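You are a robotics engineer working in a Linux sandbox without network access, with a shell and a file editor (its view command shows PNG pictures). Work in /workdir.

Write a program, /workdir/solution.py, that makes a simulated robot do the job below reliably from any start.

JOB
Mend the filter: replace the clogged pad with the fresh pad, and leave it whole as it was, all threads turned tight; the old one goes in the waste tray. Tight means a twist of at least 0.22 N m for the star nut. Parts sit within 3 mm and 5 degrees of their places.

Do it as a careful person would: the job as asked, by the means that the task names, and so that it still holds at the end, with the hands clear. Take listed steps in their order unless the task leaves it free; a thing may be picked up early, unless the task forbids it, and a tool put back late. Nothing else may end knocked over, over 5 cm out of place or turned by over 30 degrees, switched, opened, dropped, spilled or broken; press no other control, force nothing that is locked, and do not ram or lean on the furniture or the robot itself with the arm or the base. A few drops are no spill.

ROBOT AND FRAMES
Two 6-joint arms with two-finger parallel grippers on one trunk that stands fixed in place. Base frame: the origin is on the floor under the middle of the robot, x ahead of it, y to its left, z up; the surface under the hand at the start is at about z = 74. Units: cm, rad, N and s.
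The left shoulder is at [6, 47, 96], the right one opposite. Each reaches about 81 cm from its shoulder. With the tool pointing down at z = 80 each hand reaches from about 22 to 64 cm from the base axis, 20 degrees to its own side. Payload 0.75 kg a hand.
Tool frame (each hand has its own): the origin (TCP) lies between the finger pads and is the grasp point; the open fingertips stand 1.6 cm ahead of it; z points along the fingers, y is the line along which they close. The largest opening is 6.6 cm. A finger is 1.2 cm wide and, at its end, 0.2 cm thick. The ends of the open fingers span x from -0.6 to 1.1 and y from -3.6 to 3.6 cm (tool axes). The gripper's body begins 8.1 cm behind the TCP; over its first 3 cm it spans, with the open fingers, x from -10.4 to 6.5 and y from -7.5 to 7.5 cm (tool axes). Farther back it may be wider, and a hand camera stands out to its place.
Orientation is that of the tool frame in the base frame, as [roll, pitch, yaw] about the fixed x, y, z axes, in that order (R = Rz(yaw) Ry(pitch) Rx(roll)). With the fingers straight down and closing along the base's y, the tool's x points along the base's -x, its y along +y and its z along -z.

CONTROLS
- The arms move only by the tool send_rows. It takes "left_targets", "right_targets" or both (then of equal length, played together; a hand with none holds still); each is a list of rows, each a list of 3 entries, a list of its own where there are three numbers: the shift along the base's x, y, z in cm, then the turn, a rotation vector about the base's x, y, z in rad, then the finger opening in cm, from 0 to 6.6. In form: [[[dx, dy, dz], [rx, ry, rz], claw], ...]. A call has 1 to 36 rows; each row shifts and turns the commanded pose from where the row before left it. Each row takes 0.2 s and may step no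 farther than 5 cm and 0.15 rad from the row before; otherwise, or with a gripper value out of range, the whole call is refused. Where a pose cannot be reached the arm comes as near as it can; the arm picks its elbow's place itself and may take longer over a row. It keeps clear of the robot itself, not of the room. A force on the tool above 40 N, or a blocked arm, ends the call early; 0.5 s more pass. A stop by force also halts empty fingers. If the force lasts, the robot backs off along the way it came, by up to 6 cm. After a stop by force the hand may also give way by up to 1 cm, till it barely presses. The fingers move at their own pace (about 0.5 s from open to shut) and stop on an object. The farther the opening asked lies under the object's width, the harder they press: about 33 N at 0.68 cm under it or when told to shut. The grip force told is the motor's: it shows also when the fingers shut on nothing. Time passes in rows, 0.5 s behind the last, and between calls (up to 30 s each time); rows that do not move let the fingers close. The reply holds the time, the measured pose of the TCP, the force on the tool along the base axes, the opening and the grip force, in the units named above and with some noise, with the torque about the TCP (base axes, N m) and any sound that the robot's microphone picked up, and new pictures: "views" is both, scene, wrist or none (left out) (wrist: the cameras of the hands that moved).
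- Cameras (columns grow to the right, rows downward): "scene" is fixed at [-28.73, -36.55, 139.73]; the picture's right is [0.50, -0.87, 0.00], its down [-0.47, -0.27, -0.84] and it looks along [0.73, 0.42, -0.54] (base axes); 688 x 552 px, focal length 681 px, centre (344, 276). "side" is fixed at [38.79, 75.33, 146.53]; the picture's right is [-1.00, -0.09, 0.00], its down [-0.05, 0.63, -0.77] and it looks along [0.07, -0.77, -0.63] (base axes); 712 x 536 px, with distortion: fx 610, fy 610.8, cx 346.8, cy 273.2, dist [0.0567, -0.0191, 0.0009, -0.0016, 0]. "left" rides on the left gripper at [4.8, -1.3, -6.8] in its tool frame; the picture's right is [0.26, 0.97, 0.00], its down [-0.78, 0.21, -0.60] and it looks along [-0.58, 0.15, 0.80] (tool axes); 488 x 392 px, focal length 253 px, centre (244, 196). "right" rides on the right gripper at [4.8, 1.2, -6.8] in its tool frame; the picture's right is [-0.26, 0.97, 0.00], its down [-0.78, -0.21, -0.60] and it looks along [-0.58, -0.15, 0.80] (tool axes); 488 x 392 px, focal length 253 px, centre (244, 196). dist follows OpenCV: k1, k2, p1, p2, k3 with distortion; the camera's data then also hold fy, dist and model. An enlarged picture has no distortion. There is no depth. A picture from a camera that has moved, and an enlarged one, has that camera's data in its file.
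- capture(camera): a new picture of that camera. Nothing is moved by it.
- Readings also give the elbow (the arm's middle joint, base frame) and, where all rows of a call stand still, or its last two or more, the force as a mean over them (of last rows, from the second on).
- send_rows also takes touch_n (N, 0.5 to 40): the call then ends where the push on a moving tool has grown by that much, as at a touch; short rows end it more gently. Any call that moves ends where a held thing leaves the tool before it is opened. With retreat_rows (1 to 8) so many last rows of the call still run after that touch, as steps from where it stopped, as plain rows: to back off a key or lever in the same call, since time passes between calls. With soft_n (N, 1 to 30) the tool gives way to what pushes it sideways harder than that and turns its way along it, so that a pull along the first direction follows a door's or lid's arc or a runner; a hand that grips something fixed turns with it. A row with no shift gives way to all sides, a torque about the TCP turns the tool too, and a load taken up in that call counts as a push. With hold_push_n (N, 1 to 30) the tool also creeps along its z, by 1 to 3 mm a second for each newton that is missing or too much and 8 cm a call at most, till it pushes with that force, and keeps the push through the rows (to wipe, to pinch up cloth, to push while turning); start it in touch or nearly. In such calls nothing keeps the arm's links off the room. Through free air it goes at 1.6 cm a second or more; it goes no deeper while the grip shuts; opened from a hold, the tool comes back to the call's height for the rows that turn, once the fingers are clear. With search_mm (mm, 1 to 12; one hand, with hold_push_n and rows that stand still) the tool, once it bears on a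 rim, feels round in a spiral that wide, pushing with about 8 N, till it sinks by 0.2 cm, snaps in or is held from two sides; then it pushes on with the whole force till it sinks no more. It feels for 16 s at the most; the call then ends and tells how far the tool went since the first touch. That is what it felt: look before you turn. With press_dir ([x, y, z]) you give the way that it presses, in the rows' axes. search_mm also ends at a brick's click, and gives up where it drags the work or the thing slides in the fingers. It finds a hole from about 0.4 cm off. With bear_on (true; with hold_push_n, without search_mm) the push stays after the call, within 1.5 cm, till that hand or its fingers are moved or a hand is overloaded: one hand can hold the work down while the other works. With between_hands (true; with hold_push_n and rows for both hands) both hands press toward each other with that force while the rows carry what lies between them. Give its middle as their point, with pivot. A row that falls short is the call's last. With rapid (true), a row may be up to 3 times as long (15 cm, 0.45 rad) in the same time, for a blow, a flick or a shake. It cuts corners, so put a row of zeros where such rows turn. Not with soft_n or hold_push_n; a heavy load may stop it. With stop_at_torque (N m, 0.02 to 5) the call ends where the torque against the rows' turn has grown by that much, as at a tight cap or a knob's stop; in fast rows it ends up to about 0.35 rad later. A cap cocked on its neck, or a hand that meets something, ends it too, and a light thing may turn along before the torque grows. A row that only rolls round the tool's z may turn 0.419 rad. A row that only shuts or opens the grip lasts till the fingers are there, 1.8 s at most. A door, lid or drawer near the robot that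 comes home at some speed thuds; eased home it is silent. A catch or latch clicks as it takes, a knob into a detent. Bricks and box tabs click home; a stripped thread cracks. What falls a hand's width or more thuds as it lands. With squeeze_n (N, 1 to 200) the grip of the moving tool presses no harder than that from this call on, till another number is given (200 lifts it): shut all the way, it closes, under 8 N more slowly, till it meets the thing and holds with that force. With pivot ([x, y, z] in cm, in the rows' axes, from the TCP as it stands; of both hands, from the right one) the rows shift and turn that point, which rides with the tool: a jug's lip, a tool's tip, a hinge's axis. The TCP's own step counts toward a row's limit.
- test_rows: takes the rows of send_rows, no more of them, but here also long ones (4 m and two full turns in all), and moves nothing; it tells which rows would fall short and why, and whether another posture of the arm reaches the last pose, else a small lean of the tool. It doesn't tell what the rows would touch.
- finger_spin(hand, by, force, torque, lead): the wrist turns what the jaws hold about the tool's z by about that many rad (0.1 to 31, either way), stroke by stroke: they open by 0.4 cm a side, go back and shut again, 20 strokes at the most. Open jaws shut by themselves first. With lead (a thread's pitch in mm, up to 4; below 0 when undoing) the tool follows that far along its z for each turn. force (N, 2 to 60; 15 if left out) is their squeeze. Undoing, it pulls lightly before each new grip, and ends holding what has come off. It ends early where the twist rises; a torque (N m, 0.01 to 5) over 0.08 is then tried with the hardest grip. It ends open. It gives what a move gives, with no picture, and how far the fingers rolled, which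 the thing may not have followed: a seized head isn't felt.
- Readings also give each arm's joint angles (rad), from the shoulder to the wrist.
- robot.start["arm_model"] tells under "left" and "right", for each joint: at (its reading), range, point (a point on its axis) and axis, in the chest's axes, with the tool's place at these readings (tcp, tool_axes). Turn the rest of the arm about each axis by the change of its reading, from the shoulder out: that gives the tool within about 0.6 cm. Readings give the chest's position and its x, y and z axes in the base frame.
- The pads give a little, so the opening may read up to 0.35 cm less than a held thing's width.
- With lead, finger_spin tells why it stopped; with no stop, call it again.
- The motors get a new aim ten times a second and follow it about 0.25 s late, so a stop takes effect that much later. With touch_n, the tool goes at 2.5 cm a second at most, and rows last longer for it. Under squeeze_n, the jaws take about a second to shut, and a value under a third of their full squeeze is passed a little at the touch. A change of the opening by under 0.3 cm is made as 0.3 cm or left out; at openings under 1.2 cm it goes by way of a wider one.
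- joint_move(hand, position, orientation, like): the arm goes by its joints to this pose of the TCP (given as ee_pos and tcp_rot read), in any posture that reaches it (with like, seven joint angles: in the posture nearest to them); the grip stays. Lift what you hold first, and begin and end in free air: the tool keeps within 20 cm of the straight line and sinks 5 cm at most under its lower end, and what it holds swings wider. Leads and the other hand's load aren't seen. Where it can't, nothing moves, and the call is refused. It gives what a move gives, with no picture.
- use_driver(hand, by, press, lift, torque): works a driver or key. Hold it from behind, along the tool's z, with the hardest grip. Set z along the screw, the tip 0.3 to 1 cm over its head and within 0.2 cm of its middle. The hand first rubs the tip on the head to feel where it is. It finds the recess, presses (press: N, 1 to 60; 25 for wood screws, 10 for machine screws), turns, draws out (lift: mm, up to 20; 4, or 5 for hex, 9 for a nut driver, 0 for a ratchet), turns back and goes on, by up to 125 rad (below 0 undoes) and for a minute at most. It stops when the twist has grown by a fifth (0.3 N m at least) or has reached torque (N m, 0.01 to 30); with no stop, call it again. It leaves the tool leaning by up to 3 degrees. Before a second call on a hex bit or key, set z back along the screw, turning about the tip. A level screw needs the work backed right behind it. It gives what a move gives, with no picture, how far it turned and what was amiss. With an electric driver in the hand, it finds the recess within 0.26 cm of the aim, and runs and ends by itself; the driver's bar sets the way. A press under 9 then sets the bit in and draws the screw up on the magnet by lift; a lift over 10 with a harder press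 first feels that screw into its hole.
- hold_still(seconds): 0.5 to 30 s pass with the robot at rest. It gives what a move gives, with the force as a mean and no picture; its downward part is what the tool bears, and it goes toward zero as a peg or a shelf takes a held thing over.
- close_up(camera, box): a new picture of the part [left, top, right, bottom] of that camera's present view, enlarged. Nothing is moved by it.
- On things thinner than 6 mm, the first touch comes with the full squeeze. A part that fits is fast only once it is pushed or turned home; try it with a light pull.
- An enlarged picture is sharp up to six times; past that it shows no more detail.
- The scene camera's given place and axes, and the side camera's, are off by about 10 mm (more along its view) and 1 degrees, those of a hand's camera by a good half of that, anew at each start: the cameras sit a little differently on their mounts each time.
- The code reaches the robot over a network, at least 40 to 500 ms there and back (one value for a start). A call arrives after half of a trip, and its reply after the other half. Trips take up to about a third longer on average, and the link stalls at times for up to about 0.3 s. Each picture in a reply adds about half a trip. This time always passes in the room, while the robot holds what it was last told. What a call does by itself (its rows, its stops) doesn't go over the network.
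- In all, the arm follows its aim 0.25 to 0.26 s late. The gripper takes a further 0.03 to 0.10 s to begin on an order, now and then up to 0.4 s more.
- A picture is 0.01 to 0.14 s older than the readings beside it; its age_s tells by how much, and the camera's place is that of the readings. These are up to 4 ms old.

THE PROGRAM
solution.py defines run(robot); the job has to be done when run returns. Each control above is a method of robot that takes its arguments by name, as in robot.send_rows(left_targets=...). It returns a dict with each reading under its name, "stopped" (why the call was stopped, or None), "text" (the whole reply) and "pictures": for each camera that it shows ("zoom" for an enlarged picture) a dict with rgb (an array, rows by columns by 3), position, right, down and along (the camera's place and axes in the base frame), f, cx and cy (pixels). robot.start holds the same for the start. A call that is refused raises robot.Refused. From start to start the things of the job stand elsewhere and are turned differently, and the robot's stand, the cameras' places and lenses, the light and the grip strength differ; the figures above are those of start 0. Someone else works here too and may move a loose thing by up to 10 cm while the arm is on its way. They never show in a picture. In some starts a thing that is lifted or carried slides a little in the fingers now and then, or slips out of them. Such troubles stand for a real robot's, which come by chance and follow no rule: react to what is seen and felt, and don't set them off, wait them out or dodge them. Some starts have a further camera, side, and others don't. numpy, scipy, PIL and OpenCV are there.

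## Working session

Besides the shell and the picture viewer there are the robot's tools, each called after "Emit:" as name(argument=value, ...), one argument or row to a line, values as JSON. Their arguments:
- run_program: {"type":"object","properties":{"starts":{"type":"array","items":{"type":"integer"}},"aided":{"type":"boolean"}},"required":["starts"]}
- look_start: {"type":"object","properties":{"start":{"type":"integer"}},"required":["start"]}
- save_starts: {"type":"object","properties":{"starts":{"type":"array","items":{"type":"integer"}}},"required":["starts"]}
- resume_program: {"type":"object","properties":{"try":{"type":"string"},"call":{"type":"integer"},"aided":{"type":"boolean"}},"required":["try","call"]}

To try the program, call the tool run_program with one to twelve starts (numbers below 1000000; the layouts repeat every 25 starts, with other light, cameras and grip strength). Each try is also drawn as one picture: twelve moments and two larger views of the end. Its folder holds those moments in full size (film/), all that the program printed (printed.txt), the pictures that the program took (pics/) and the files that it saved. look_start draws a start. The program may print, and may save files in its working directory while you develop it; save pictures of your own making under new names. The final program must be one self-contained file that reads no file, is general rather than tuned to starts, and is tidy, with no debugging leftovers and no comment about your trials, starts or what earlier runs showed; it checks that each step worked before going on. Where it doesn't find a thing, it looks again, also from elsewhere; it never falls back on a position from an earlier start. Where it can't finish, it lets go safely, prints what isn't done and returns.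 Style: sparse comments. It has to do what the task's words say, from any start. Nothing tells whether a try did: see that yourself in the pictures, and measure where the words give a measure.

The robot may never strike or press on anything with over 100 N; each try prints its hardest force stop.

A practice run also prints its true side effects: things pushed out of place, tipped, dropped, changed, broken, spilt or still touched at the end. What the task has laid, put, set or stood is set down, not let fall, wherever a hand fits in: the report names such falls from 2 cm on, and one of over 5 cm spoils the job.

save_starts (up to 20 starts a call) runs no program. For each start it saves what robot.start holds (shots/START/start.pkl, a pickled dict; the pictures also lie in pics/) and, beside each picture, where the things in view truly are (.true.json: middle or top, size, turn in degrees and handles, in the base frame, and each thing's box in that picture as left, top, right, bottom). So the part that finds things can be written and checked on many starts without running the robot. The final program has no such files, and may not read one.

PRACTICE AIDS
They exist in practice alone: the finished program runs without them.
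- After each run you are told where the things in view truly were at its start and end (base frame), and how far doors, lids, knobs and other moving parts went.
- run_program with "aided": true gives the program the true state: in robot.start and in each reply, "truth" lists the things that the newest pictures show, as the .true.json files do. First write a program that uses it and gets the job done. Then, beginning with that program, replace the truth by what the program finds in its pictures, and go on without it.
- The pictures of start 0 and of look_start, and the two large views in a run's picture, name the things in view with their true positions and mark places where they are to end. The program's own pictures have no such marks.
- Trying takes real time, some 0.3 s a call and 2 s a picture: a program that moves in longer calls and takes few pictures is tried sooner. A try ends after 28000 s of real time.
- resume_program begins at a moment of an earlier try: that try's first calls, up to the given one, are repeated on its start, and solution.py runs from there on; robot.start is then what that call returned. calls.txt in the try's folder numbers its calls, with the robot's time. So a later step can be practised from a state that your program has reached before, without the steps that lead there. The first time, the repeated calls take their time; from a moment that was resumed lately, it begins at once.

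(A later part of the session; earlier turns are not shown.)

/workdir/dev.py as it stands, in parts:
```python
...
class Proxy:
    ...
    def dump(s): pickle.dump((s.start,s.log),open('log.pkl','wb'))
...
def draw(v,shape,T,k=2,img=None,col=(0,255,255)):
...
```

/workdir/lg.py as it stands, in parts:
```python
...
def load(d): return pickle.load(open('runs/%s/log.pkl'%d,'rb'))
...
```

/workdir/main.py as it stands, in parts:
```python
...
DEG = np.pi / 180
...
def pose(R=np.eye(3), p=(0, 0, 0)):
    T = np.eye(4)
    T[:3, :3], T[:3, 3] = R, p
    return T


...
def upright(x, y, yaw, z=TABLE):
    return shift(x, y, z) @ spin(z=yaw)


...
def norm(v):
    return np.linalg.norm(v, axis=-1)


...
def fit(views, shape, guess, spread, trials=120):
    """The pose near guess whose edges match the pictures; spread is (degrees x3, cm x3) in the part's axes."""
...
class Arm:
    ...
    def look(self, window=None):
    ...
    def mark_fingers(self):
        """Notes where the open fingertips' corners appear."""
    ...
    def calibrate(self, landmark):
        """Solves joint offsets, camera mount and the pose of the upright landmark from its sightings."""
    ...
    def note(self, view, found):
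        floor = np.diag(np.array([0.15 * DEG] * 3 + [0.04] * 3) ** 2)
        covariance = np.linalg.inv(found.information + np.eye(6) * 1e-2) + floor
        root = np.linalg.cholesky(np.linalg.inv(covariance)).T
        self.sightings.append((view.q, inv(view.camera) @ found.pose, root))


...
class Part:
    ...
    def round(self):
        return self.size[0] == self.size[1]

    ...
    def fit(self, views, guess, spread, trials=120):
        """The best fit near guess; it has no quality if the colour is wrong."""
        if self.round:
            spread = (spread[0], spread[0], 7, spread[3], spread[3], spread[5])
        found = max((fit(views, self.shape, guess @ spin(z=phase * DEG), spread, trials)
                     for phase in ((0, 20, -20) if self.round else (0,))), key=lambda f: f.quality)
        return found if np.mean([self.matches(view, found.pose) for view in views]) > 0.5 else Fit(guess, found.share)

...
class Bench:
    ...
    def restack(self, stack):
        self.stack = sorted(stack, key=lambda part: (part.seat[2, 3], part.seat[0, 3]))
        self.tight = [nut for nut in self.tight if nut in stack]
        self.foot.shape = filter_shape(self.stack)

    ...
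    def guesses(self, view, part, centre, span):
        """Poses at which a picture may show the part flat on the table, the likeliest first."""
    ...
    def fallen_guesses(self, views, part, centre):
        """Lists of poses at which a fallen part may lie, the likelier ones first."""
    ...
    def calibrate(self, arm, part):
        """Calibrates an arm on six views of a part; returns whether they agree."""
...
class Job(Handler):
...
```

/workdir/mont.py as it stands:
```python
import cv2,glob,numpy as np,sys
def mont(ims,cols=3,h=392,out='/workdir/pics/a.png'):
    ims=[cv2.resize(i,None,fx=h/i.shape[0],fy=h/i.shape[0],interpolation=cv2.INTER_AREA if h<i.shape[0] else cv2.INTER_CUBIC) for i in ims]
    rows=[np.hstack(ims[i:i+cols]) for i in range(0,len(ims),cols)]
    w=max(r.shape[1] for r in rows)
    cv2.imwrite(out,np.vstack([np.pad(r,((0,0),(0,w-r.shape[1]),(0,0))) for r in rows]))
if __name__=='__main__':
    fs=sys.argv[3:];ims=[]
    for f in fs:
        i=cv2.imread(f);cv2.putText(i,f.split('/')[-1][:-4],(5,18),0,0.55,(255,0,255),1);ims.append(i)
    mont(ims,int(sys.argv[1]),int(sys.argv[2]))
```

```bash
cd /workdir; cat lg.py; python3 lg.py 025_start56 483 562 | cut -c1-220
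```

```text
import pickle,sys,numpy as np
def load(d): return pickle.load(open('runs/%s/log.pkl'%d,'rb'))
if __name__=='__main__':
    st,log=load(sys.argv[1]);a,b=int(sys.argv[2]),int(sys.argv[3])
    for i,(n,k,r) in enumerate(log):
        if not a<=i<b: continue
        if n!='send_rows': print(i,n,k.get('camera',''));continue
        h='left' if 'left_targets' in k else 'right';t=k[h+'_targets']
        d=np.sum([x[0] for x in t],0);w=np.sum([x[1] for x in t],0)
        ex=[l for l in r['text'].split('\n') if l and not l.startswith(('left_','right_','time','chest','left joints','right joints'))]
        print(i,h[0],len(t),d.round(2),w.round(2),t[-1][2],'|',r[h+'_ee_pos'],r[h+'_contact_force'],r[h+'_ft_torque'][2],r[h+'_finger_gap'],{a:b for a,b in k.items() if 'targ' not in a} or '',*ex)
483 l 5 [-0.28  0.18 -0.82] [ 0.01  0.01 -0.  ] 0.0 | [50.55, 17.94, 88.99] [1.7, -1.7, 2.4] -0.01 4.91 
484 capture left
485 l 3 [-0.14 -0.5   0.59] [-0.02 -0.03  0.  ] 0.0 | [50.42, 17.71, 88.37] [8.6, -5.1, -0.6] -0.07 4.91 
486 capture left
487 l 4 [ 0.27  0.39 -0.7 ] [-0.   -0.    0.01] 0.0 | [50.41, 17.79, 87.82] [7.7, -5.6, 0.0] -0.03 4.91 
488 l 3 [-0.08  0.11 -0.13] [-0. -0.  0.] 0.0 | [50.35, 17.96, 87.53] [8.6, -6.5, -1.4] -0.06 4.91 
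489 l 3 [-0.22 -0.26  0.26] [-0. -0. -0.] 0.0 | [50.23, 18.0, 87.52] [10.5, -7.4, -1.3] 0.0 4.91 
490 l 3 [ 0.22 -0.34  0.7 ] [-0.01 -0.01 -0.02] 0.0 | [50.27, 17.86, 87.82] [3.6, -2.6, -4.2] 0.05 4.91 
491 l 3 [-0.04  0.61 -0.55] [0.   0.01 0.02] 0.0 | [50.23, 17.92, 87.74] [11.0, -7.2, -2.0] -0.03 4.91 
492 l 5 [-0.18  0.06 -2.51] [ 0.01  0.02 -0.  ] 0.0 | [50.2, 17.91, 86.64] [2.6, -1.1, 1.6] -0.09 4.91 
493 capture scene
494 l 8 [-0.01 -0.   -1.99] [-0.  0. -0.] 0.0 | [50.25, 17.86, 85.34] [2.8, -2.9, 12.7] 0.04 4.91 
495 capture scene
496 l 3 [ 0.48 -0.29  3.94] [-0.02 -0.03 -0.01] 0.0 | [50.08, 17.94, 86.57] [-0.1, -1.1, -4.8] 0.06 4.91 
497 capture left
498 l 4 [-0.1   0.05 -1.98] [ 0.01  0.02 -0.  ] 0.0 | [50.31, 17.81, 86.55] [-1.0, -0.2, 3.3] 0.07 4.91 
499 l 3 [-0.05  0.11 -0.46] [0.   0.01 0.  ] 0.0 | [50.25, 17.87, 85.87] [-5.9, 3.7, 0.5] 0.06 4.91 
500 l 3 [ 0.03  0.16 -0.04] [ 0.01 -0.    0.01] 0.0 | [50.2, 17.89, 85.83] [-7.5, 3.6, 0.0] -0.04 4.91 
501 l 3 [-0.23  0.22 -0.19] [0. 0. 0.] 0.0 | [50.19, 17.92, 85.62] [4.5, -4.3, 0.7] -0.02 4.91 
502 l 3 [ 0.34 -0.21  0.05] [-0.   -0.01 -0.  ] 0.0 | [50.19, 17.91, 85.6] [-10.4, 4.8, 0.0] -0.1 4.91 
503 l 3 [ 0.04 -0.03 -0.02] [-0.01  0.   -0.  ] 0.0 | [50.2, 17.91, 85.6] [-6.4, 3.3, 0.0] 0.05 4.91 
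504 l 5 [-0.39  0.25 -1.51] [ 0.01  0.01 -0.01] 0.0 | [50.28, 17.89, 85.32] [-1.3, 0.3, 11.6] 0.0 4.91 
505 capture scene
506 l 3 [ 0.5  -0.3   3.94] [-0.02 -0.03  0.  ] 0.0 | [50.14, 17.95, 86.38] [-1.5, -1.5, -5.4] 0.03 4.91 
507 capture left
508 l 3 [-0.28  0.22 -1.22] [ 0.01  0.01 -0.  ] 0.0 | [50.21, 17.9, 86.1] [9.0, -8.1, -1.1] 0.04 4.91 
509 l 3 [-0.05  0.04 -0.88] [0.01 0.01 0.  ] 0.0 | [50.2, 17.9, 86.05] [-3.1, -0.1, 0.7] 0.0 4.91 
510 l 3 [ 0.26 -0.1  -0.01] [-0. -0.  0.] 0.0 | [50.3, 17.91, 86.05] [-5.0, 2.1, -0.1] 0.1 4.91 
511 l 6 [-0.33  0.24 -1.87] [0.01 0.01 0.  ] 0.0 | [50.33, 17.87, 85.32] [-0.7, -1.7, 13.6] 0.01 4.91 
512 capture scene
513 l 3 [ 0.53 -0.25  3.94] [-0.02 -0.03  0.01] 0.0 | [50.16, 17.93, 86.32] [-2.1, -0.9, -4.9] -0.1 4.91 
514 capture left
515 l 4 [-0.27  0.19 -1.95] [ 0.01  0.03 -0.01] 0.0 | [50.3, 17.88, 85.97] [0.5, -3.0, 0.8] 0.07 4.91 
516 l 3 [ 0.33 -0.1  -0.1 ] [-0. -0. -0.] 0.0 | [50.32, 17.88, 85.89] [-9.6, 4.7, -0.2] 0.07 4.91 
517 l 3 [ 0.16  0.03 -0.05] [-0.   -0.01 -0.  ] 0.0 | [50.33, 17.86, 85.81] [-11.1, 4.5, -0.1] 0.07 4.91 
518 l 3 [-0.08  0.25  0.76] [-0.   -0.01 -0.  ] 0.0 | [50.32, 17.86, 85.77] [5.7, -7.5, -1.0] 0.23 4.91 
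519 l 3 [ 0.08  0.07 -0.04] [-0.   -0.    0.01] 0.0 | [50.34, 17.88, 85.74] [5.7, -7.5, -0.3] 0.05 4.91 
520 l 3 [ 0.07  0.06 -0.03] [-0. -0.  0.] 0.0 | [50.35, 17.85, 85.54] [6.8, -8.1, -0.1] -0.11 4.91 
521 l 5 [-0.21  0.11 -2.45] [ 0.01  0.02 -0.01] 0.0 | [50.36, 17.86, 85.31] [-4.2, -0.7, 13.7] 0.24 4.91 
522 capture scene
523 l 3 [ 0.32 -0.29  3.94] [-0.02 -0.03  0.01] 0.0 | [50.29, 17.9, 86.28] [-2.1, -1.8, -5.5] -0.05 4.91 
524 capture left
525 l 3 [-0.56  0.06 -1.18] [-0.    0.01  0.01] 0.0 | [50.23, 17.91, 85.89] [9.8, -8.6, -2.0] -0.09 4.91 
526 l 3 [-0.02 -0.17 -0.9 ] [ 0.01  0.02 -0.  ] 0.0 | [50.1, 17.96, 85.93] [-9.0, 2.8, -0.5] -0.08 4.91 
527 l 6 [-0.36  0.15 -1.78] [ 0.01  0.01 -0.01] 0.0 | [50.16, 17.96, 85.32] [-2.3, 0.5, 10.8] -0.03 4.91 
528 capture scene
529 l 3 [ 0.82 -0.04  3.94] [-0.02 -0.03  0.  ] 0.0 | [50.28, 17.88, 86.65] [2.2, -4.3, -3.6] 0.04 4.91 
530 capture left
531 l 4 [-0.32  0.34 -1.18] [ 0.    0.01 -0.  ] 0.0 | [50.27, 17.89, 86.19] [9.4, -9.6, -1.2] 0.08 4.91 
532 l 3 [-0.18  0.29 -1.52] [0.02 0.02 0.  ] 0.0 | [50.12, 17.95, 85.8] [-4.7, -0.2, 0.6] 0.14 4.91 
533 l 3 [0.15 0.16 0.12] [ 0.   -0.01  0.01] 0.0 | [50.12, 17.95, 85.78] [1.4, -5.7, 2.2] 0.08 4.91 
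534 l 3 [ 0.06  0.14 -0.21] [0. 0. 0.] 0.0 | [50.12, 17.95, 85.72] [0.8, -6.3, 2.3] -0.03 4.91 
535 l 3 [ 0.32 -0.03  0.26] [-0.   -0.01  0.  ] 0.0 | [50.23, 17.89, 85.69] [-0.7, -5.4, 1.6] -0.01 4.91 
536 l 3 [-0.06  0.13  0.92] [-0.01 -0.01 -0.  ] 0.0 | [50.19, 17.91, 85.64] [9.0, -11.9, -2.3] 0.1 4.91 
537 l 5 [-0.18  0.16 -2.38] [ 0.01  0.02 -0.  ] 0.0 | [50.2, 17.92, 85.31] [0.3, -6.5, 11.2] 0.13 4.91 
538 capture scene
539 l 3 [ 0.52 -0.46  3.94] [-0.02 -0.03  0.01] 0.0 | [50.11, 17.98, 86.39] [1.4, -7.1, -5.4] -0.1 4.91 
540 capture left
541 l 4 [-0.52  0.04 -2.45] [0.01 0.04 0.  ] 0.0 | [50.28, 17.91, 86.17] [-2.2, -2.7, 1.6] -0.06 4.91 
542 l 3 [-0.02 -0.1  -0.09] [-0.   -0.   -0.01] 0.0 | [50.33, 17.89, 85.93] [0.3, -5.0, 1.9] 0.07 4.91 
543 l 3 [ 0.05 -0.63  0.38] [-0.01 -0.01  0.  ] 0.0 | [50.28, 17.92, 85.9] [-9.8, 3.5, -1.7] -0.12 4.91 
544 l 3 [-0.23  0.14 -0.13] [ 0.  0. -0.] 0.0 | [50.33, 17.89, 85.88] [-0.6, -3.5, 1.7] -0.08 4.91 
545 l 3 [ 0.07 -0.18  0.88] [-0.01 -0.01  0.  ] 0.0 | [50.35, 17.88, 85.7] [10.7, -8.3, -2.1] -0.07 4.91 
546 l 3 [ 0.08 -0.13 -0.91] [0.01 0.01 0.  ] 0.0 | [50.36, 17.87, 85.7] [-6.8, 0.7, -0.1] -0.06 4.91 
547 l 5 [-0.33  0.2  -1.59] [ 0.01  0.01 -0.  ] 0.0 | [50.37, 17.85, 85.33] [-0.4, -2.7, 11.7] -0.13 4.91 
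548 capture scene
549 l 3 [0.67 0.19 3.94] [-0.02 -0.03  0.  ] 0.0 | [50.13, 17.95, 86.4] [-1.2, -3.9, -5.4] 0.09 4.91 
550 capture left
551 l 4 [-0.24  0.61 -2.44] [ 0.02  0.03 -0.  ] 0.0 | [50.32, 17.9, 86.21] [0.1, -4.7, 3.6] 0.07 4.91 
552 l 3 [ 0.04  0.12 -0.26] [-0.  0.  0.] 0.0 | [50.32, 17.88, 86.04] [-0.1, -5.8, 2.6] 0.11 4.91 
553 l 3 [0.04 0.09 0.12] [-0.  0.  0.] 0.0 | [50.32, 17.89, 86.0] [0.5, -5.4, 3.4] 0.07 4.91 
554 l 3 [ 0.2  -0.01  0.17] [-0.01 -0.    0.01] 0.0 | [50.22, 17.95, 85.87] [-7.1, -0.7, 0.9] -0.07 4.91 
555 l 3 [0.34 0.06 0.08] [ 0.   -0.01  0.  ] 0.0 | [50.36, 17.88, 85.86] [-3.0, -4.9, 2.9] -0.11 4.91 
556 l 3 [-0.3   0.34  0.15] [ 0.01  0.   -0.  ] 0.0 | [50.34, 17.88, 85.85] [5.3, -9.8, 0.3] 0.13 4.91 
557 l 6 [-0.09  0.04 -1.93] [ 0.01  0.01 -0.01] 0.0 | [50.37, 17.88, 85.3] [-0.2, -7.8, 13.1] 0.12 4.91 
558 capture scene
559 l 3 [ 0.28 -0.6   3.93] [-0.02 -0.03  0.01] 0.0 | [50.09, 17.99, 85.97] [0.0, -6.3, -7.4] -0.03 4.91 
560 capture left
561 l 3 [-0.49 -0.04 -1.19] [-0.    0.01 -0.01] 0.0 | [50.13, 17.97, 85.93] [6.1, -8.7, -1.7] 0.02 4.91 
```

```bash
cd /workdir; for f in runs/01[5-9]_*/trace.txt runs/025*/trace.txt; do echo -n "$f: "; awk '/^thread/{if(n)printf "%s ", s; n=1; s=""} /try 11.5/{s=s"T"} /try 9.5/{s=s"s"} END{print s}' $f; done
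```

```text
runs/016_start1/trace.txt:      
runs/016_start10/trace.txt:        
runs/016_start14/trace.txt:        
runs/016_start16/trace.txt: 
runs/016_start19/trace.txt:       
runs/016_start2/trace.txt:         
runs/016_start23/trace.txt: 
runs/016_start24/trace.txt: 
runs/016_start4/trace.txt:       
runs/016_start5/trace.txt:       
runs/016_start6/trace.txt:         
runs/016_start9/trace.txt: 
runs/018_start11/trace.txt: Tss Tss Ts Ts Ts T TT
runs/018_start15/trace.txt: Tsss Ts Ts Tsss Ts T T
runs/018_start18/trace.txt: Ts Ts Ts Ts Ts T T
runs/018_start20/trace.txt: Ts TTs Ts Ts  Ts T T
runs/018_start27/trace.txt: Ts TTTs Ts Ts Ts T T
runs/018_start34/trace.txt: Ts Ts Tss Ts Ts T T
runs/018_start35/trace.txt: Ts Ts Ts Ts Ts T TTTTTTT
runs/018_start38/trace.txt: Tssssss Ts Ts Tssssss Ts T T
runs/018_start41/trace.txt: 
runs/018_start42/trace.txt: 
runs/018_start48/trace.txt: Ts Ts Ts Ts Tsss TTTTTT T
runs/018_start49/trace.txt: Ts Tss TTs Ts Tsss T T
runs/019_start0/trace.txt: Ts Ts Ts Ts Ts T T
runs/019_start1/trace.txt: Ts Ts Ts Ts Ts T T
runs/019_start12/trace.txt: Ts Ts Ts Ts  Ts T  T
runs/019_start14/trace.txt: Ts Ts Ts Ts Ts  T T
runs/019_start16/trace.txt: 
runs/019_start17/trace.txt: Ts Ts Ts Ts Ts T  T
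runs/019_start19/trace.txt: Ts Ts T Ts Ts Ts T T
runs/019_start21/trace.txt: Ts Ts Ts Ts TTs T T
runs/019_start22/trace.txt: Ts Ts Tss Ts  Tsssss T T
runs/019_start3/trace.txt: 
runs/019_start7/trace.txt: Ts Ts Ts Ts Ts T T
runs/019_start8/trace.txt: Tsss TTTss Ts Ts Ts T  TTTT
runs/025_start51/trace.txt: Ts TTsss Ts Ts Ts T T
runs/025_start52/trace.txt: 
runs/025_start54/trace.txt: Ts Ts Ts Ts Ts T T
runs/025_start56/trace.txt: Tss Tsssssssssss Ts Ts Ts Ts TT T
```

```bash
cd /workdir; cat > seq.py <<'EOF'
"""seq.py RUN : where recoveries were (picture numbers)"""
import sys,glob,os
d=sys.argv[1]
calls=[l.split() for l in open(f'runs/{d}/calls.txt') if l[0].isdigit()]
pics=sorted((int(os.path.basename(p).split('_')[0]),os.path.basename(p)[:-4]) for p in glob.glob(f'runs/{d}/pics/*.png'))
pics=[p for p in pics if p[0]>0];k=0;out=[]
for c in calls:
    if c[3] in('capture','close_up'):
        if k<len(pics):out.append((c[0],c[1],pics[k][1]))
        k+=1
    if c[3]=='joint_move':out.append((c[0],c[1],'JM'))
for i,o in enumerate(out):
    if o[2]=='JM' and i>3 and out[i+1 if i+1<len(out) else i][2]=='JM' and out[i-1][2]!='JM':
        print('recover at call',o[0],o[1],'before:',[x[2] for x in out[i-4:i]],'after:',[x[2] for x in out[i+2:i+9]])
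EOF
for s in 52 54 56 60 74; do echo $s; python3 seq.py 024_start$s; done
```

```text
52
recover at call 617 860.5 before: ['652_left', '661_left', '663_left', '665_left'] after: ['672_left', '674_left', '676_left', '678_left', '680_left', '682_left', '685_left']
recover at call 877 1337.8 before: ['JM', '917_left', '919_left', '924_left'] after: []
54
recover at call 342 512.6 before: ['329_left', '361_right', '363_right', '381_right'] after: ['387_right', '389_right', '392_right', '394_right', '396_right', '398_right', '401_scene']
recover at call 444 652.0 before: ['409_right', '459_right', '461_right', '486_right'] after: ['493_right', '495_right', '497_right', '500_scene', '502_right', '504_right', '506_right']
recover at call 1031 1475.4 before: ['JM', '1067_left', '1069_left', '1074_left'] after: []
56
recover at call 535 970.2 before: ['554_left', '564_left', '573_left', '582_left'] after: ['JM', '600_left', '602_left', '604_left', '606_left', '608_left', '610_left']
recover at call 944 1729.7 before: ['JM', '994_left', '996_left', '1000_left'] after: []
60
recover at call 139 243.4 before: ['137_left', '145_left', '153_left', '161_left'] after: ['171_left', '173_left', '176_left', '179_left', '185_left', '187_left', '194_left']
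recover at call 293 505.5 before: ['313_left', '319_left', '322_left', '328_left'] after: ['337_left', '340_left', '342_left', '344_left', '357_left', '364_left', '366_left']
recover at call 892 1259.7 before: ['JM', '935_left', '937_left', '941_left'] after: []
74
recover at call 307 513.0 before: ['326_left', '337_right', '339_right', '341_right'] after: ['354_right', '356_right', '358_right', '361_right', '363_right', '365_right', '371_right']
recover at call 815 1247.5 before: ['JM', '855_left', '857_left', '860_left'] after: []
```

```bash
cd /workdir; A=runs/024_start52/pics; B=runs/024_start54/pics; python3 mont.py 4 300 $A/661_left.png $A/663_left.png $A/665_left.png $A/672_left.png $B/329_left.png $B/361_right.png $B/363_right.png $B/381_right.png $B/387_right.png $B/389_right.png $B/401_scene.png $B/409_right.png $B/459_right.png $B/461_right.png $B/486_right.png $B/493_right.png
```

```text
(no output)
```

View /workdir/pics/a.png

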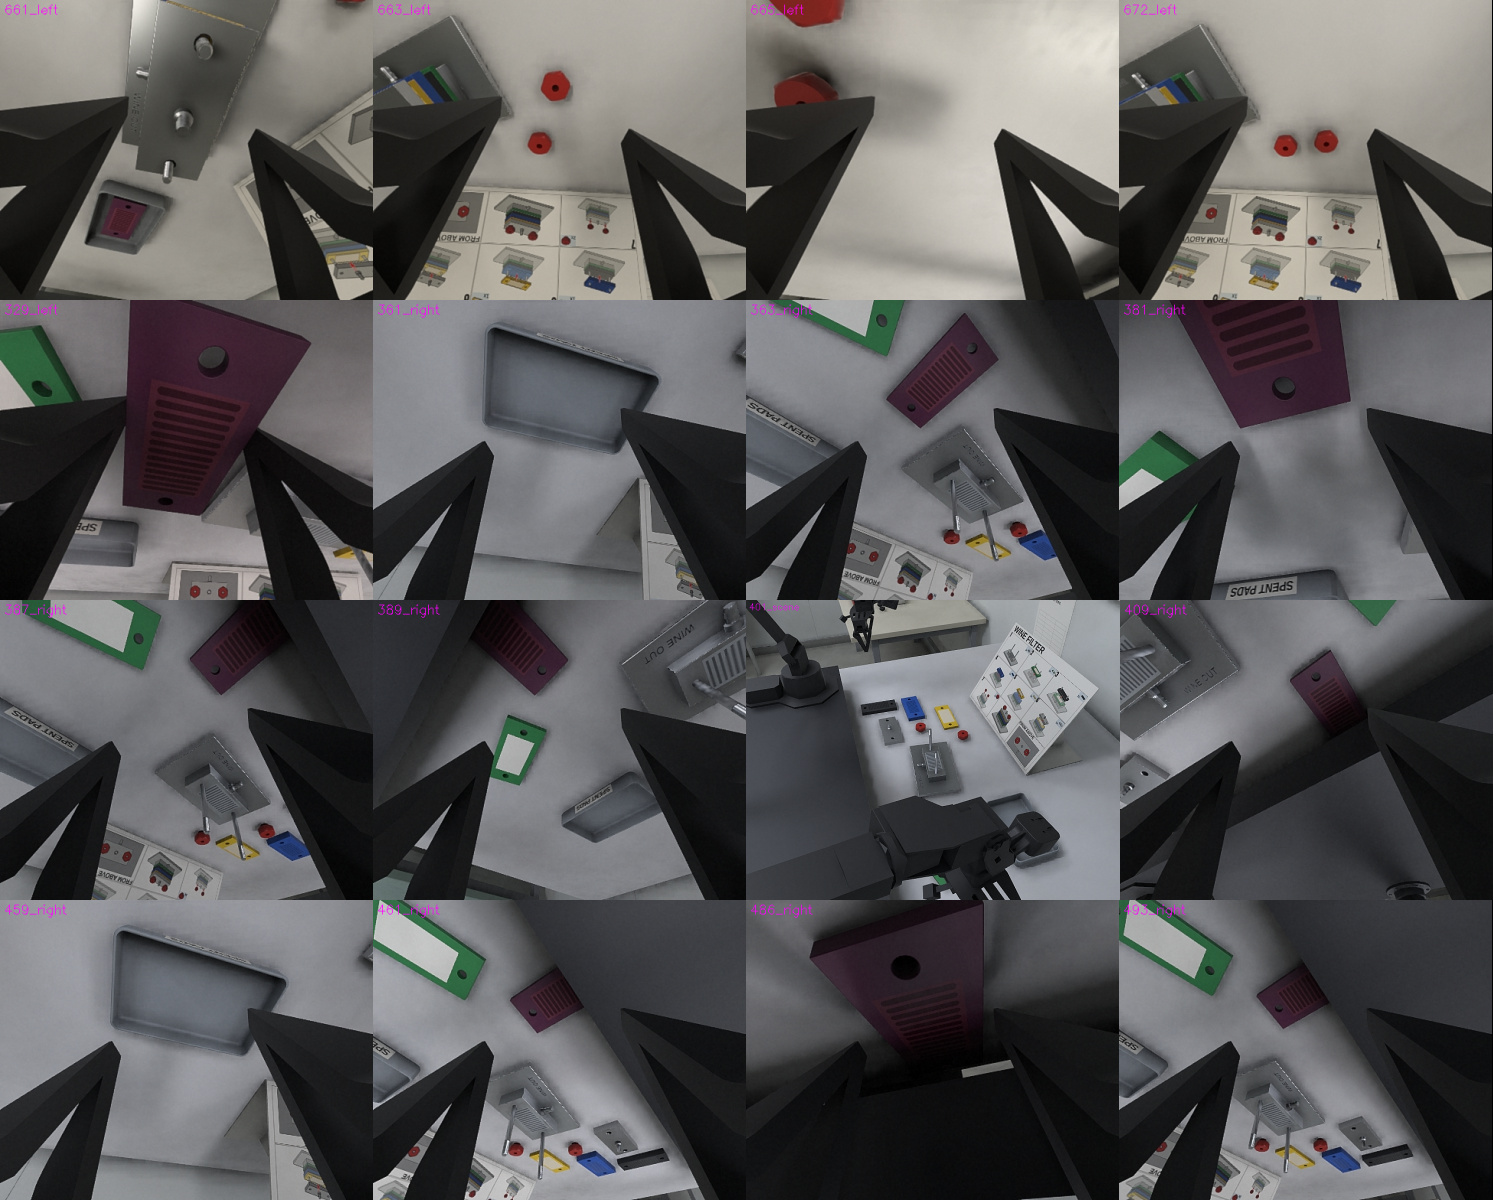

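```bash
cd /workdir; cat replay.py; cat > off.py <<'EOF'
"""offline helper: calibrated views from a run's saved pictures"""
import main,json,pickle,glob
from main import *
from dev import draw
from mont import mont
def pic(path):
    j=json.load(open(path+'.json'));j['rgb']=cv2.imread(path+'.png')[...,::-1].copy();return j
class Fake:
    class Refused(Exception):pass
    def __init__(s,start):s.start=start;s.next=None
    def joint_move(s,**k):raise s.Refused()
    def capture(s,camera):return {'pictures':{camera:s.next}}
    def close_up(s,camera,box):return {'pictures':{'zoom':s.next}}
def view(job,run,name):
    arm=job.arms[name.endswith('right')];job.robot.next=pic(f'runs/{run}/pics/{name}');arm.gap=6.59
    v=arm.look();return v
def calibrated(job,run,hand,part,T):
    arm=job.arms[hand=='right'];names=sorted(p.split('/')[-1][:-4] for p in glob.glob(f'runs/{run}/pics/*.png'))
    z=[i for i,n in enumerate(names) if n.endswith('zoom') and names[i-1].endswith(hand)][0];part.pose=T
    job.robot.next=pic(f'runs/{run}/pics/{names[z]}');arm.gap=6.59;arm.mark_fingers()
    for n in [names[z-1]]+names[z+1:z+6]:
        v=view(job,run,n);f=part.fit([v],part.pose,(2,2,3,1,1,.8),600)
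        if f.quality>.45:arm.note(v,f);part.pose,m=arm.calibrate(part.pose)
    arm.calibrated=True;return m
EOF
cat > t12.py <<'EOF'
from off import *
st=pickle.load(open('runs/025_start51/log.pkl','rb'))[0]
job=Job(Fake(st));run='024_start51'
print(calibrated(job,run,'left',job.foot,upright(47.8,15.2,-138*DEG)),job.foot.pose[:3,3])
head=job.plates[3];job.restack([job.fresh,*job.plates[:3]]);head.pose=upright(33.9,30,np.pi);job.lost=[job.tray]
for n,p in zip(job.nuts,((34.1,20.1),(45.4,32))):n.pose=upright(*p,0)
v=view(job,run,'515_left');sp=(1.5,1.5,3,.5,.5,.3);ims=[]
for T in [head.pose]+job.guesses(v,head,(33.9,30),52)[:6]:
    f=head.fit([v],T,sp,200);print(f.pose[:3,3].round(1),round(f.quality,2),round(f.support),round(f.share,2))
    if f.quality>.5:ims.append(draw(v,head.shape,f.pose))
vs=[view(job,run,n+'_left') for n in('531','534','536')]
for g in job.fallen_guesses(vs,head,np.array([33.9,30])):
    for T in g:
        f=head.fit(vs,T,(6,6,5,.6,.6,.7),200);print('  ',T[:3,3].round(1),f.pose[:3,3].round(1),round(f.quality,2),round(f.support),round(f.share,2))
    print()
f=head.fit(vs,head.pose,(6,6,5,.6,.6,.7),200);print(f.quality,f.pose[:3,3])
ims=ims[:1]+ims[-1:]+[draw(v,head.shape,f.pose) for v in vs[1:]]
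mont(ims,2,600)
EOF
python3 t12.py
```

```text
"""python3 replay.py RUN MODULE : re-runs the same code on the logged replies, dumps arm state per send"""
import sys,pickle,io,contextlib,importlib,numpy as np,lg
sys.path.insert(0,'/tmp');M=importlib.import_module(sys.argv[2]);st,log=lg.load(sys.argv[1])
class R:
    start=st;i=0
    def off(s,n):s.i+=1
    def truth(s,*n):s.i+=1;return []
    def __getattr__(s,n):
        def f(**k):
            if log[s.i][0]!=n and log[s.i][1].get('camera')=='scene':s.i+=1
            assert log[s.i][0]==n,(s.i,n);s.i+=1;return log[s.i-1][2]
        return f
r=R();S=[];_s=M.Arm.send
def send(a,rows,**k):
    try:return _s(a,rows,**k)
    finally:S.append(dict(i=r.i-1,hand=a.hand,bias=a.bias.copy(),slack=a.slack.copy(),q=a.q,qc=a.inverse(rows[-1][0],a.q),who=[sys._getframe(d).f_code.co_name for d in(1,2,3)],load=a.load and a.load.name,goal=sys._getframe(1).f_locals.get('goals',[None])[-1],tool=a.tool,offsets=a.offsets))
M.Arm.send=send
_r=M.Job.recover
def rec(s):r.i+=1;_r(s)
M.Job.recover=rec
try:
    with contextlib.redirect_stdout(io.StringIO()):M.Job(r).work()
except Exception as e:print(repr(e))
pickle.dump(S,open('/tmp/S_%s.pkl'%sys.argv[1],'wb'));print(r.i,len(log))
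[2.73 1.55 2.15 0.51 3.58 0.49] [47.71 15.09 73.96]
[33.8 30.1 73.7] 0.55 18 1.0
[33.8 30.1 73.7] 0.55 18 1.0
[45.8 18.8 74. ] 0.58 17 1.0
[44.7 17.8 74. ] 0.67 18 0.8
[48.8 21.5 74.1] 0.47 9 1.0
[33.6 31.  74. ] 0.14 -12 1.0
[41.1 14.4 73.9] 0.64 11 0.48
   [33.5 30.1 74. ] [33.8 30.1 74. ] 0.41 24 1.0
   [33.  30.1 75.5] [33.8 29.9 74.4] 0.39 20 1.0
   [34.3 30.1 75.5] [33.8 30.1 74. ] 0.42 25 1.0
   [34.  31.6 75.5] [33.8 30.  74.7] 0.35 12 1.0
   [34.1 31.1 74. ] [33.7 30.1 74.2] 0.27 -6 1.0
   [33.2 30.6 75.5] [33.8 30.  74.3] 0.32 5 1.0
   [33.4 30.5 74. ] [33.8 30.1 74. ] 0.42 25 1.0
   [33.1 30.7 75.5] [33.8 30.1 74. ] 0.42 25 1.0
   [40.6 23.9 75.5] [41.  23.7 75.6] 0.16 -28 0.9
   [46.6 22.2 75.5] [46.9 21.  75.8] 0.33 5 1.0
   [33.8 28.8 75.5] [33.8 28.9 75.3] 0.12 -40 1.0
   [42.9 25.  74. ] [43.1 24.2 74.5] 0.2 -20 1.0
   [34.9 31.9 75.5] [34.5 31.6 74.7] 0.12 -42 1.0
   [42.3 25.1 75.5] [42.3 24.8 75.7] 0.15 -31 1.0

   [33.8 29.5 74. ] [33.8 30.1 74. ] 0.41 23 1.0
   [32.8 30.6 76.2] [33.6 30.1 75.5] 0.29 -1 1.0
   [33.5 30.1 74.6] [33.8 30.1 74. ] 0.41 25 1.0
   [33.  30.1 75.3] [33.7 29.8 74.7] 0.36 13 1.0
   [33.5 30.2 75.4] [33.8 30.2 73.9] 0.4 23 1.0
   [32.2 31.5 78.8] [32.3 30.8 78.5] 0.17 -33 1.0
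   [32.6 30.8 77.8] [32.7 30.5 77.3] 0.2 -26 1.0
   [33.3 29.9 75.4] [33.7 29.8 75. ] 0.32 4 1.0
   [33.7 30.5 74. ] [33.8 30.2 73.9] 0.4 23 1.0
   [33.2 29.1 76.1] [33.7 30.  74.6] 0.32 5 1.0
   [33.1 30.1 75.8] [33.8 30.1 74.7] 0.34 9 1.0
   [33.3 29.7 76.6] [33.7 30.4 75.4] 0.3 0 1.0
   [33.3 29.3 76.7] [33.7 30.2 75.4] 0.3 1 1.0
   [32.8 30.  76.8] [33.6 30.  75.8] 0.29 -3 1.0

0.4079625089702424 [33.77 30.08 73.98]
```

View /workdir/pics/a.png

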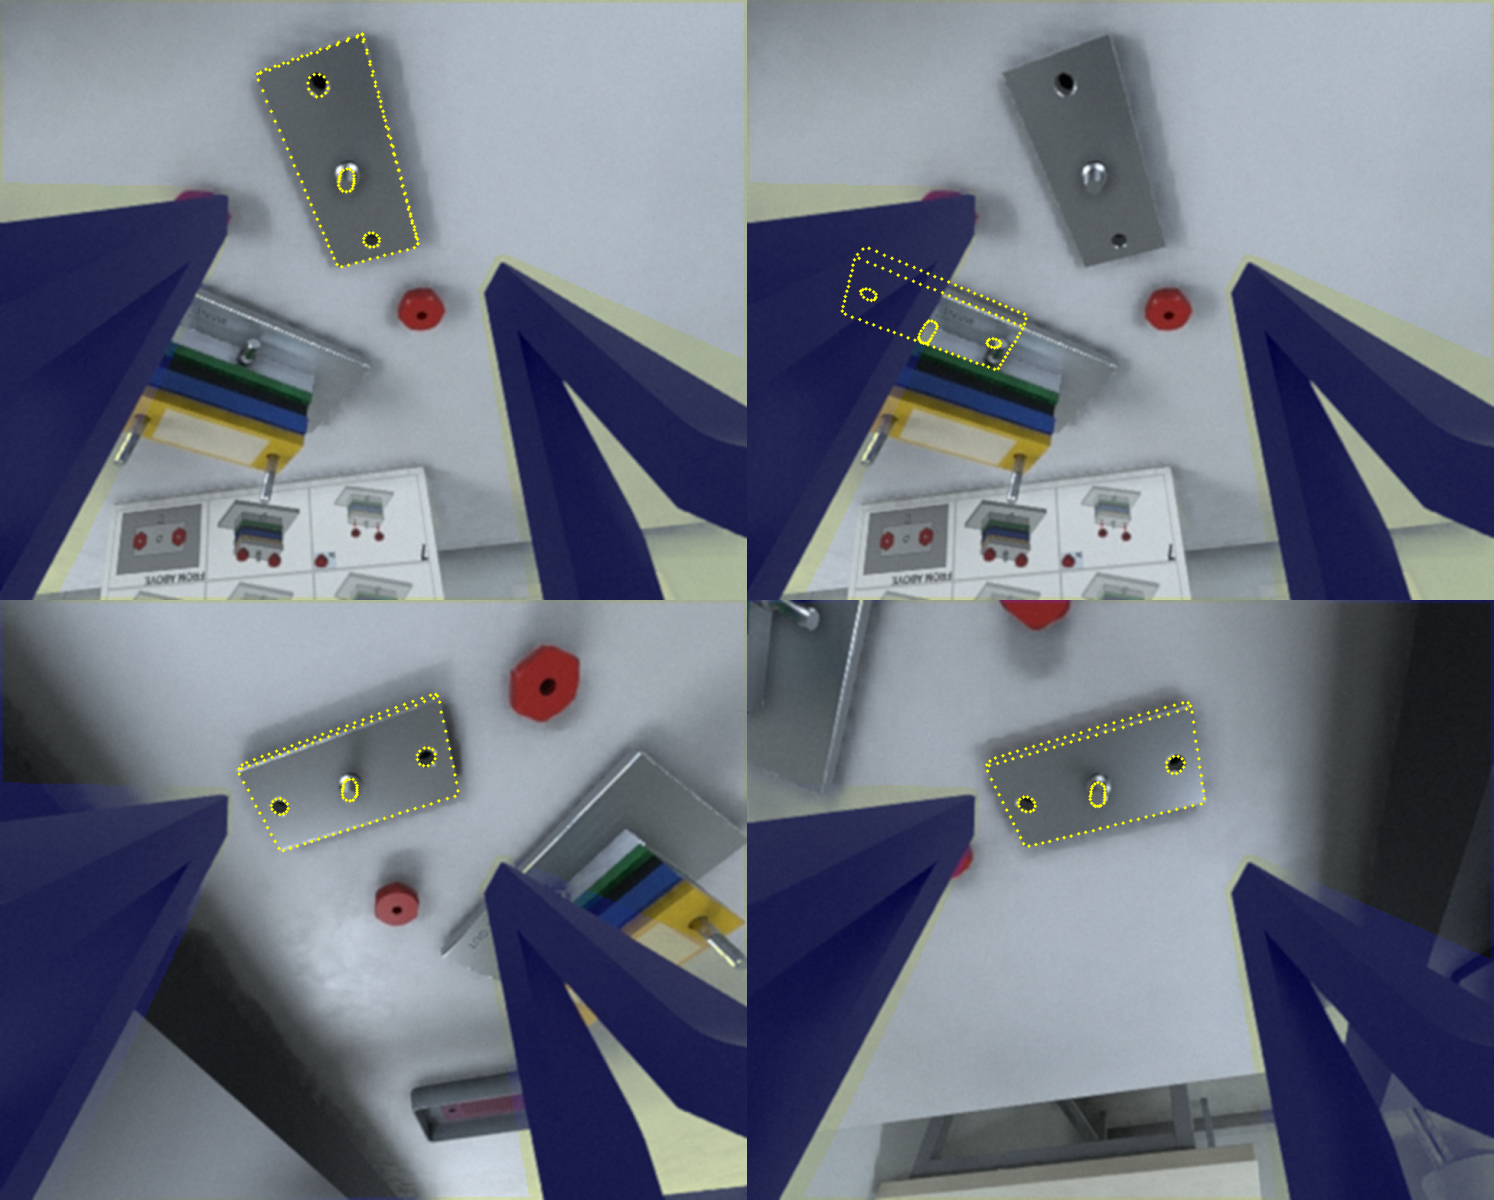

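```bash
cd /workdir; nproc; free -g | head -2; ls -d runs/*/fits.pkl | wc -l; du -sh runs; df -h . | tail -1; cat > ds.py <<'EOF'
"""builds /tmp/ds.pkl: logged single-view fits with truth labels"""
import glob,pickle,numpy as np,cv2,os
from main import *
import lg
out=[]
for p in sorted(glob.glob('runs/01[6-9]*/fits.pkl')+glob.glob('runs/02[5-9]*/fits.pkl')+glob.glob('runs/03*/fits.pkl')):
    run=p.split('/')[1];st,log=lg.load(run);fits=pickle.load(open(p,'rb'));seen=set()
    for f in fits:
        tag,i,cam,tool,clear,shape,guess,T,q=f
        name=tag.split(' ',1)[1];step=tag.split()[0]
        if name=='-' or step=='survey' or q<.25:continue
        key=(i,name,tuple(T[:3,3].round(0)))
        if key in seen:continue
        seen.add(key)
        tr=[x for x in log[i][2].get('truth',[]) if x['name']==('filter foot' if name=='filter' else name) and 'centre' in x]
        if 'truth' not in log[i][2]:continue
        d=min([norm(T[:2,3]-x['centre'][:2]) for x in tr]+[99])
        pic=list(log[i][2]['pictures'].values())[0]
        out.append(dict(run=run,i=i,step=step,name=name,d=d,q=q,T=T,guess=guess,cam=cam,clear=clear,edges=shape.edges,solids=shape.solids,bodies=shape.bodies,pic={**{k:v for k,v in pic.items() if k!='rgb'},'png':cv2.imencode('.png',pic['rgb'])[1]}))
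    print(run,len(out),flush=True)
# keep the best of the near fits in each picture as the true one
best={}
for o in out:
    if o['d']<1.5:
        k=(o['run'],o['i'],o['name'])
        if k not in best or o['q']>best[k]['q']:best[k]=o
out=[dict(o,true=True) for o in best.values()]+[dict(o,true=False) for o in out if o['d']>2.5]
pickle.dump(out,open('/tmp/ds.pkl','wb'))
for name in sorted({o['name'] for o in out}):
    for step in sorted({o['step'] for o in out}):
        q=[o['q'] for o in out if o['name']==name and o['step']==step and o['true']];z=[o['q'] for o in out if o['name']==name and o['step']==step and not o['true']]
        if q:print(name,step,len(q),np.percentile(q,(0,2,10,50)).round(2),'| false',len(z),np.percentile(z,(50,90,100)).round(2) if z else '')
EOF
timeout 570 python3 ds.py | tail -45
```

```text
2
               total        used        free      shared  buff/cache   available
Mem:               3           0           3           0           0           3
59
12G	runs
/dev/vda        252G   14G   69G  17% /
016_start1 162
016_start10 338
016_start14 563
016_start16 648
016_start19 855
016_start2 1045
016_start23 1210
016_start24 1308
016_start4 1482
016_start5 1627
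016_start6 1802
016_start9 1895
018_start11 2059
018_start15 2227
018_start18 2379
018_start20 2549
018_start27 2710
018_start34 2881
018_start35 3275
018_start38 3696
018_start41 4315
018_start42 4961
018_start48 5137
018_start49 5317
019_start0 5509
019_start1 5694
019_start12 5909
019_start14 6134
019_start16 6188
019_start17 6381
019_start19 6591
019_start21 6759
019_start22 6933
019_start3 7064
019_start7 7225
019_start8 7421
025_start51 7610
025_start52 7638
025_start54 7819
025_start56 8057
```

```bash
cd /workdir; mkdir -p /tmp/ds; cat > ds.py <<'EOF'
"""builds /tmp/ds/RUN.pkl: logged single-view fits with truth labels"""
import glob,pickle,numpy as np,cv2,os
from main import *
import lg
for p in sorted(glob.glob('runs/01[6-9]*/fits.pkl')+glob.glob('runs/02[5-9]*/fits.pkl')+glob.glob('runs/03*/fits.pkl')):
    run=p.split('/')[1]
    if os.path.exists(f'/tmp/ds/{run}.pkl'):continue
    st,log=lg.load(run);fits=pickle.load(open(p,'rb'));seen=set();out=[]
    for f in fits:
        tag,i,cam,tool,clear,shape,guess,T,q=f
        name=tag.split(' ',1)[1];step=tag.split()[0]
        if name=='-' or step=='survey' or q<.25 or 'truth' not in log[i][2]:continue
        tr=[x for x in log[i][2].get('truth',[]) if x['name']==('filter foot' if name=='filter' else name) and 'centre' in x]
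        d=min([norm(T[:2,3]-x['centre'][:2]) for x in tr]+[99])
        out.append(dict(run=run,i=i,step=step,name=name,d=d,q=q,T=T,guess=guess,cam=cam,clear=clear,shape=(shape.edges,shape.solids,shape.bodies)))
    best={}
    for o in out:
        k=(o['i'],o['name'],o['d']<1.5 or tuple(o['T'][:2,3].round(0)))
        if (o['d']<1.5 or o['d']>2.5) and (k not in best or o['q']>best[k]['q']):best[k]=dict(o,true=o['d']<1.5)
    out=list(best.values());pics={o['i']:list(log[o['i']][2]['pictures'].values())[0] for o in out}
    pickle.dump((out,pics),open(f'/tmp/ds/{run}.pkl','wb'))
out=[]
for p in sorted(glob.glob('/tmp/ds/*.pkl')):out+=[{k:o[k] for k in('name','step','q','true')} for o in pickle.load(open(p,'rb'))[0]]
for name in sorted({o['name'] for o in out}):
    for step in sorted({o['step'] for o in out}):
        q=[o['q'] for o in out if o['name']==name and o['step']==step and o['true']];z=[o['q'] for o in out if o['name']==name and o['step']==step and not o['true']]
        if q:print(name,step,len(q),np.percentile(q,(0,2,10,50)).round(2),'| false',len(z),np.percentile(z,(50,90,100)).round(2) if z else '')
EOF
timeout 570 python3 ds.py | tail -55
```

```text
clogged pad calibrate 23 [0.7  0.71 0.76 0.88] | false 0 
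clogged pad sight 244 [0.62 0.66 0.75 0.84] | false 0 
clogged pad sight_load 470 [0.64 0.72 0.78 0.81] | false 1 [0.38 0.38 0.38]
clogged pad spot 245 [0.58 0.71 0.82 0.86] | false 19 [0.58 0.79 0.82]
coarse pad sight 109 [0.56 0.6  0.65 0.72] | false 0 
coarse pad sight_load 162 [0.54 0.55 0.6  0.67] | false 14 [0.36 0.44 0.45]
coarse pad spot 35 [0.59 0.62 0.64 0.71] | false 2 [0.34 0.41 0.42]
collector plate sight 100 [0.61 0.65 0.68 0.78] | false 1 [0.35 0.35 0.35]
collector plate sight_load 180 [0.71 0.72 0.76 0.81] | false 0 
collector plate spot 45 [0.57 0.64 0.76 0.82] | false 9 [0.55 0.65 0.66]
feed plate sight 103 [0.74 0.75 0.77 0.82] | false 0 
feed plate sight_load 158 [0.74 0.75 0.78 0.83] | false 0 
feed plate spot 33 [0.71 0.72 0.76 0.83] | false 3 [0.62 0.68 0.69]
filter calibrate 208 [0.52 0.57 0.61 0.7 ] | false 5 [0.73 0.74 0.74]
filter sight 280 [0.44 0.5  0.56 0.66] | false 0 
filter spot 411 [0.29 0.5  0.58 0.68] | false 371 [0.37 0.52 0.79]
fresh pad calibrate 168 [0.44 0.58 0.66 0.79] | false 0 
fresh pad sight 153 [0.59 0.64 0.69 0.74] | false 0 
fresh pad sight_load 251 [0.59 0.61 0.65 0.71] | false 0 
fresh pad spot 148 [0.44 0.63 0.7  0.79] | false 116 [0.5  0.75 0.93]
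head plate sight 107 [0.35 0.5  0.56 0.63] | false 0 
head plate sight_load 183 [0.5  0.54 0.58 0.66] | false 11 [0.29 0.33 0.33]
head plate spot 46 [0.38 0.49 0.56 0.65] | false 49 [0.38 0.52 0.63]
star nut sight 1267 [0.47 0.6  0.67 0.77] | false 0 
star nut sight_load 353 [0.52 0.65 0.69 0.77] | false 1 [0.29 0.29 0.29]
star nut spot 74 [0.41 0.42 0.46 0.63] | false 4 [0.32 0.36 0.36]
waste tray spot 112 [0.25 0.43 0.58 0.67] | false 190 [0.38 0.52 0.72]
```

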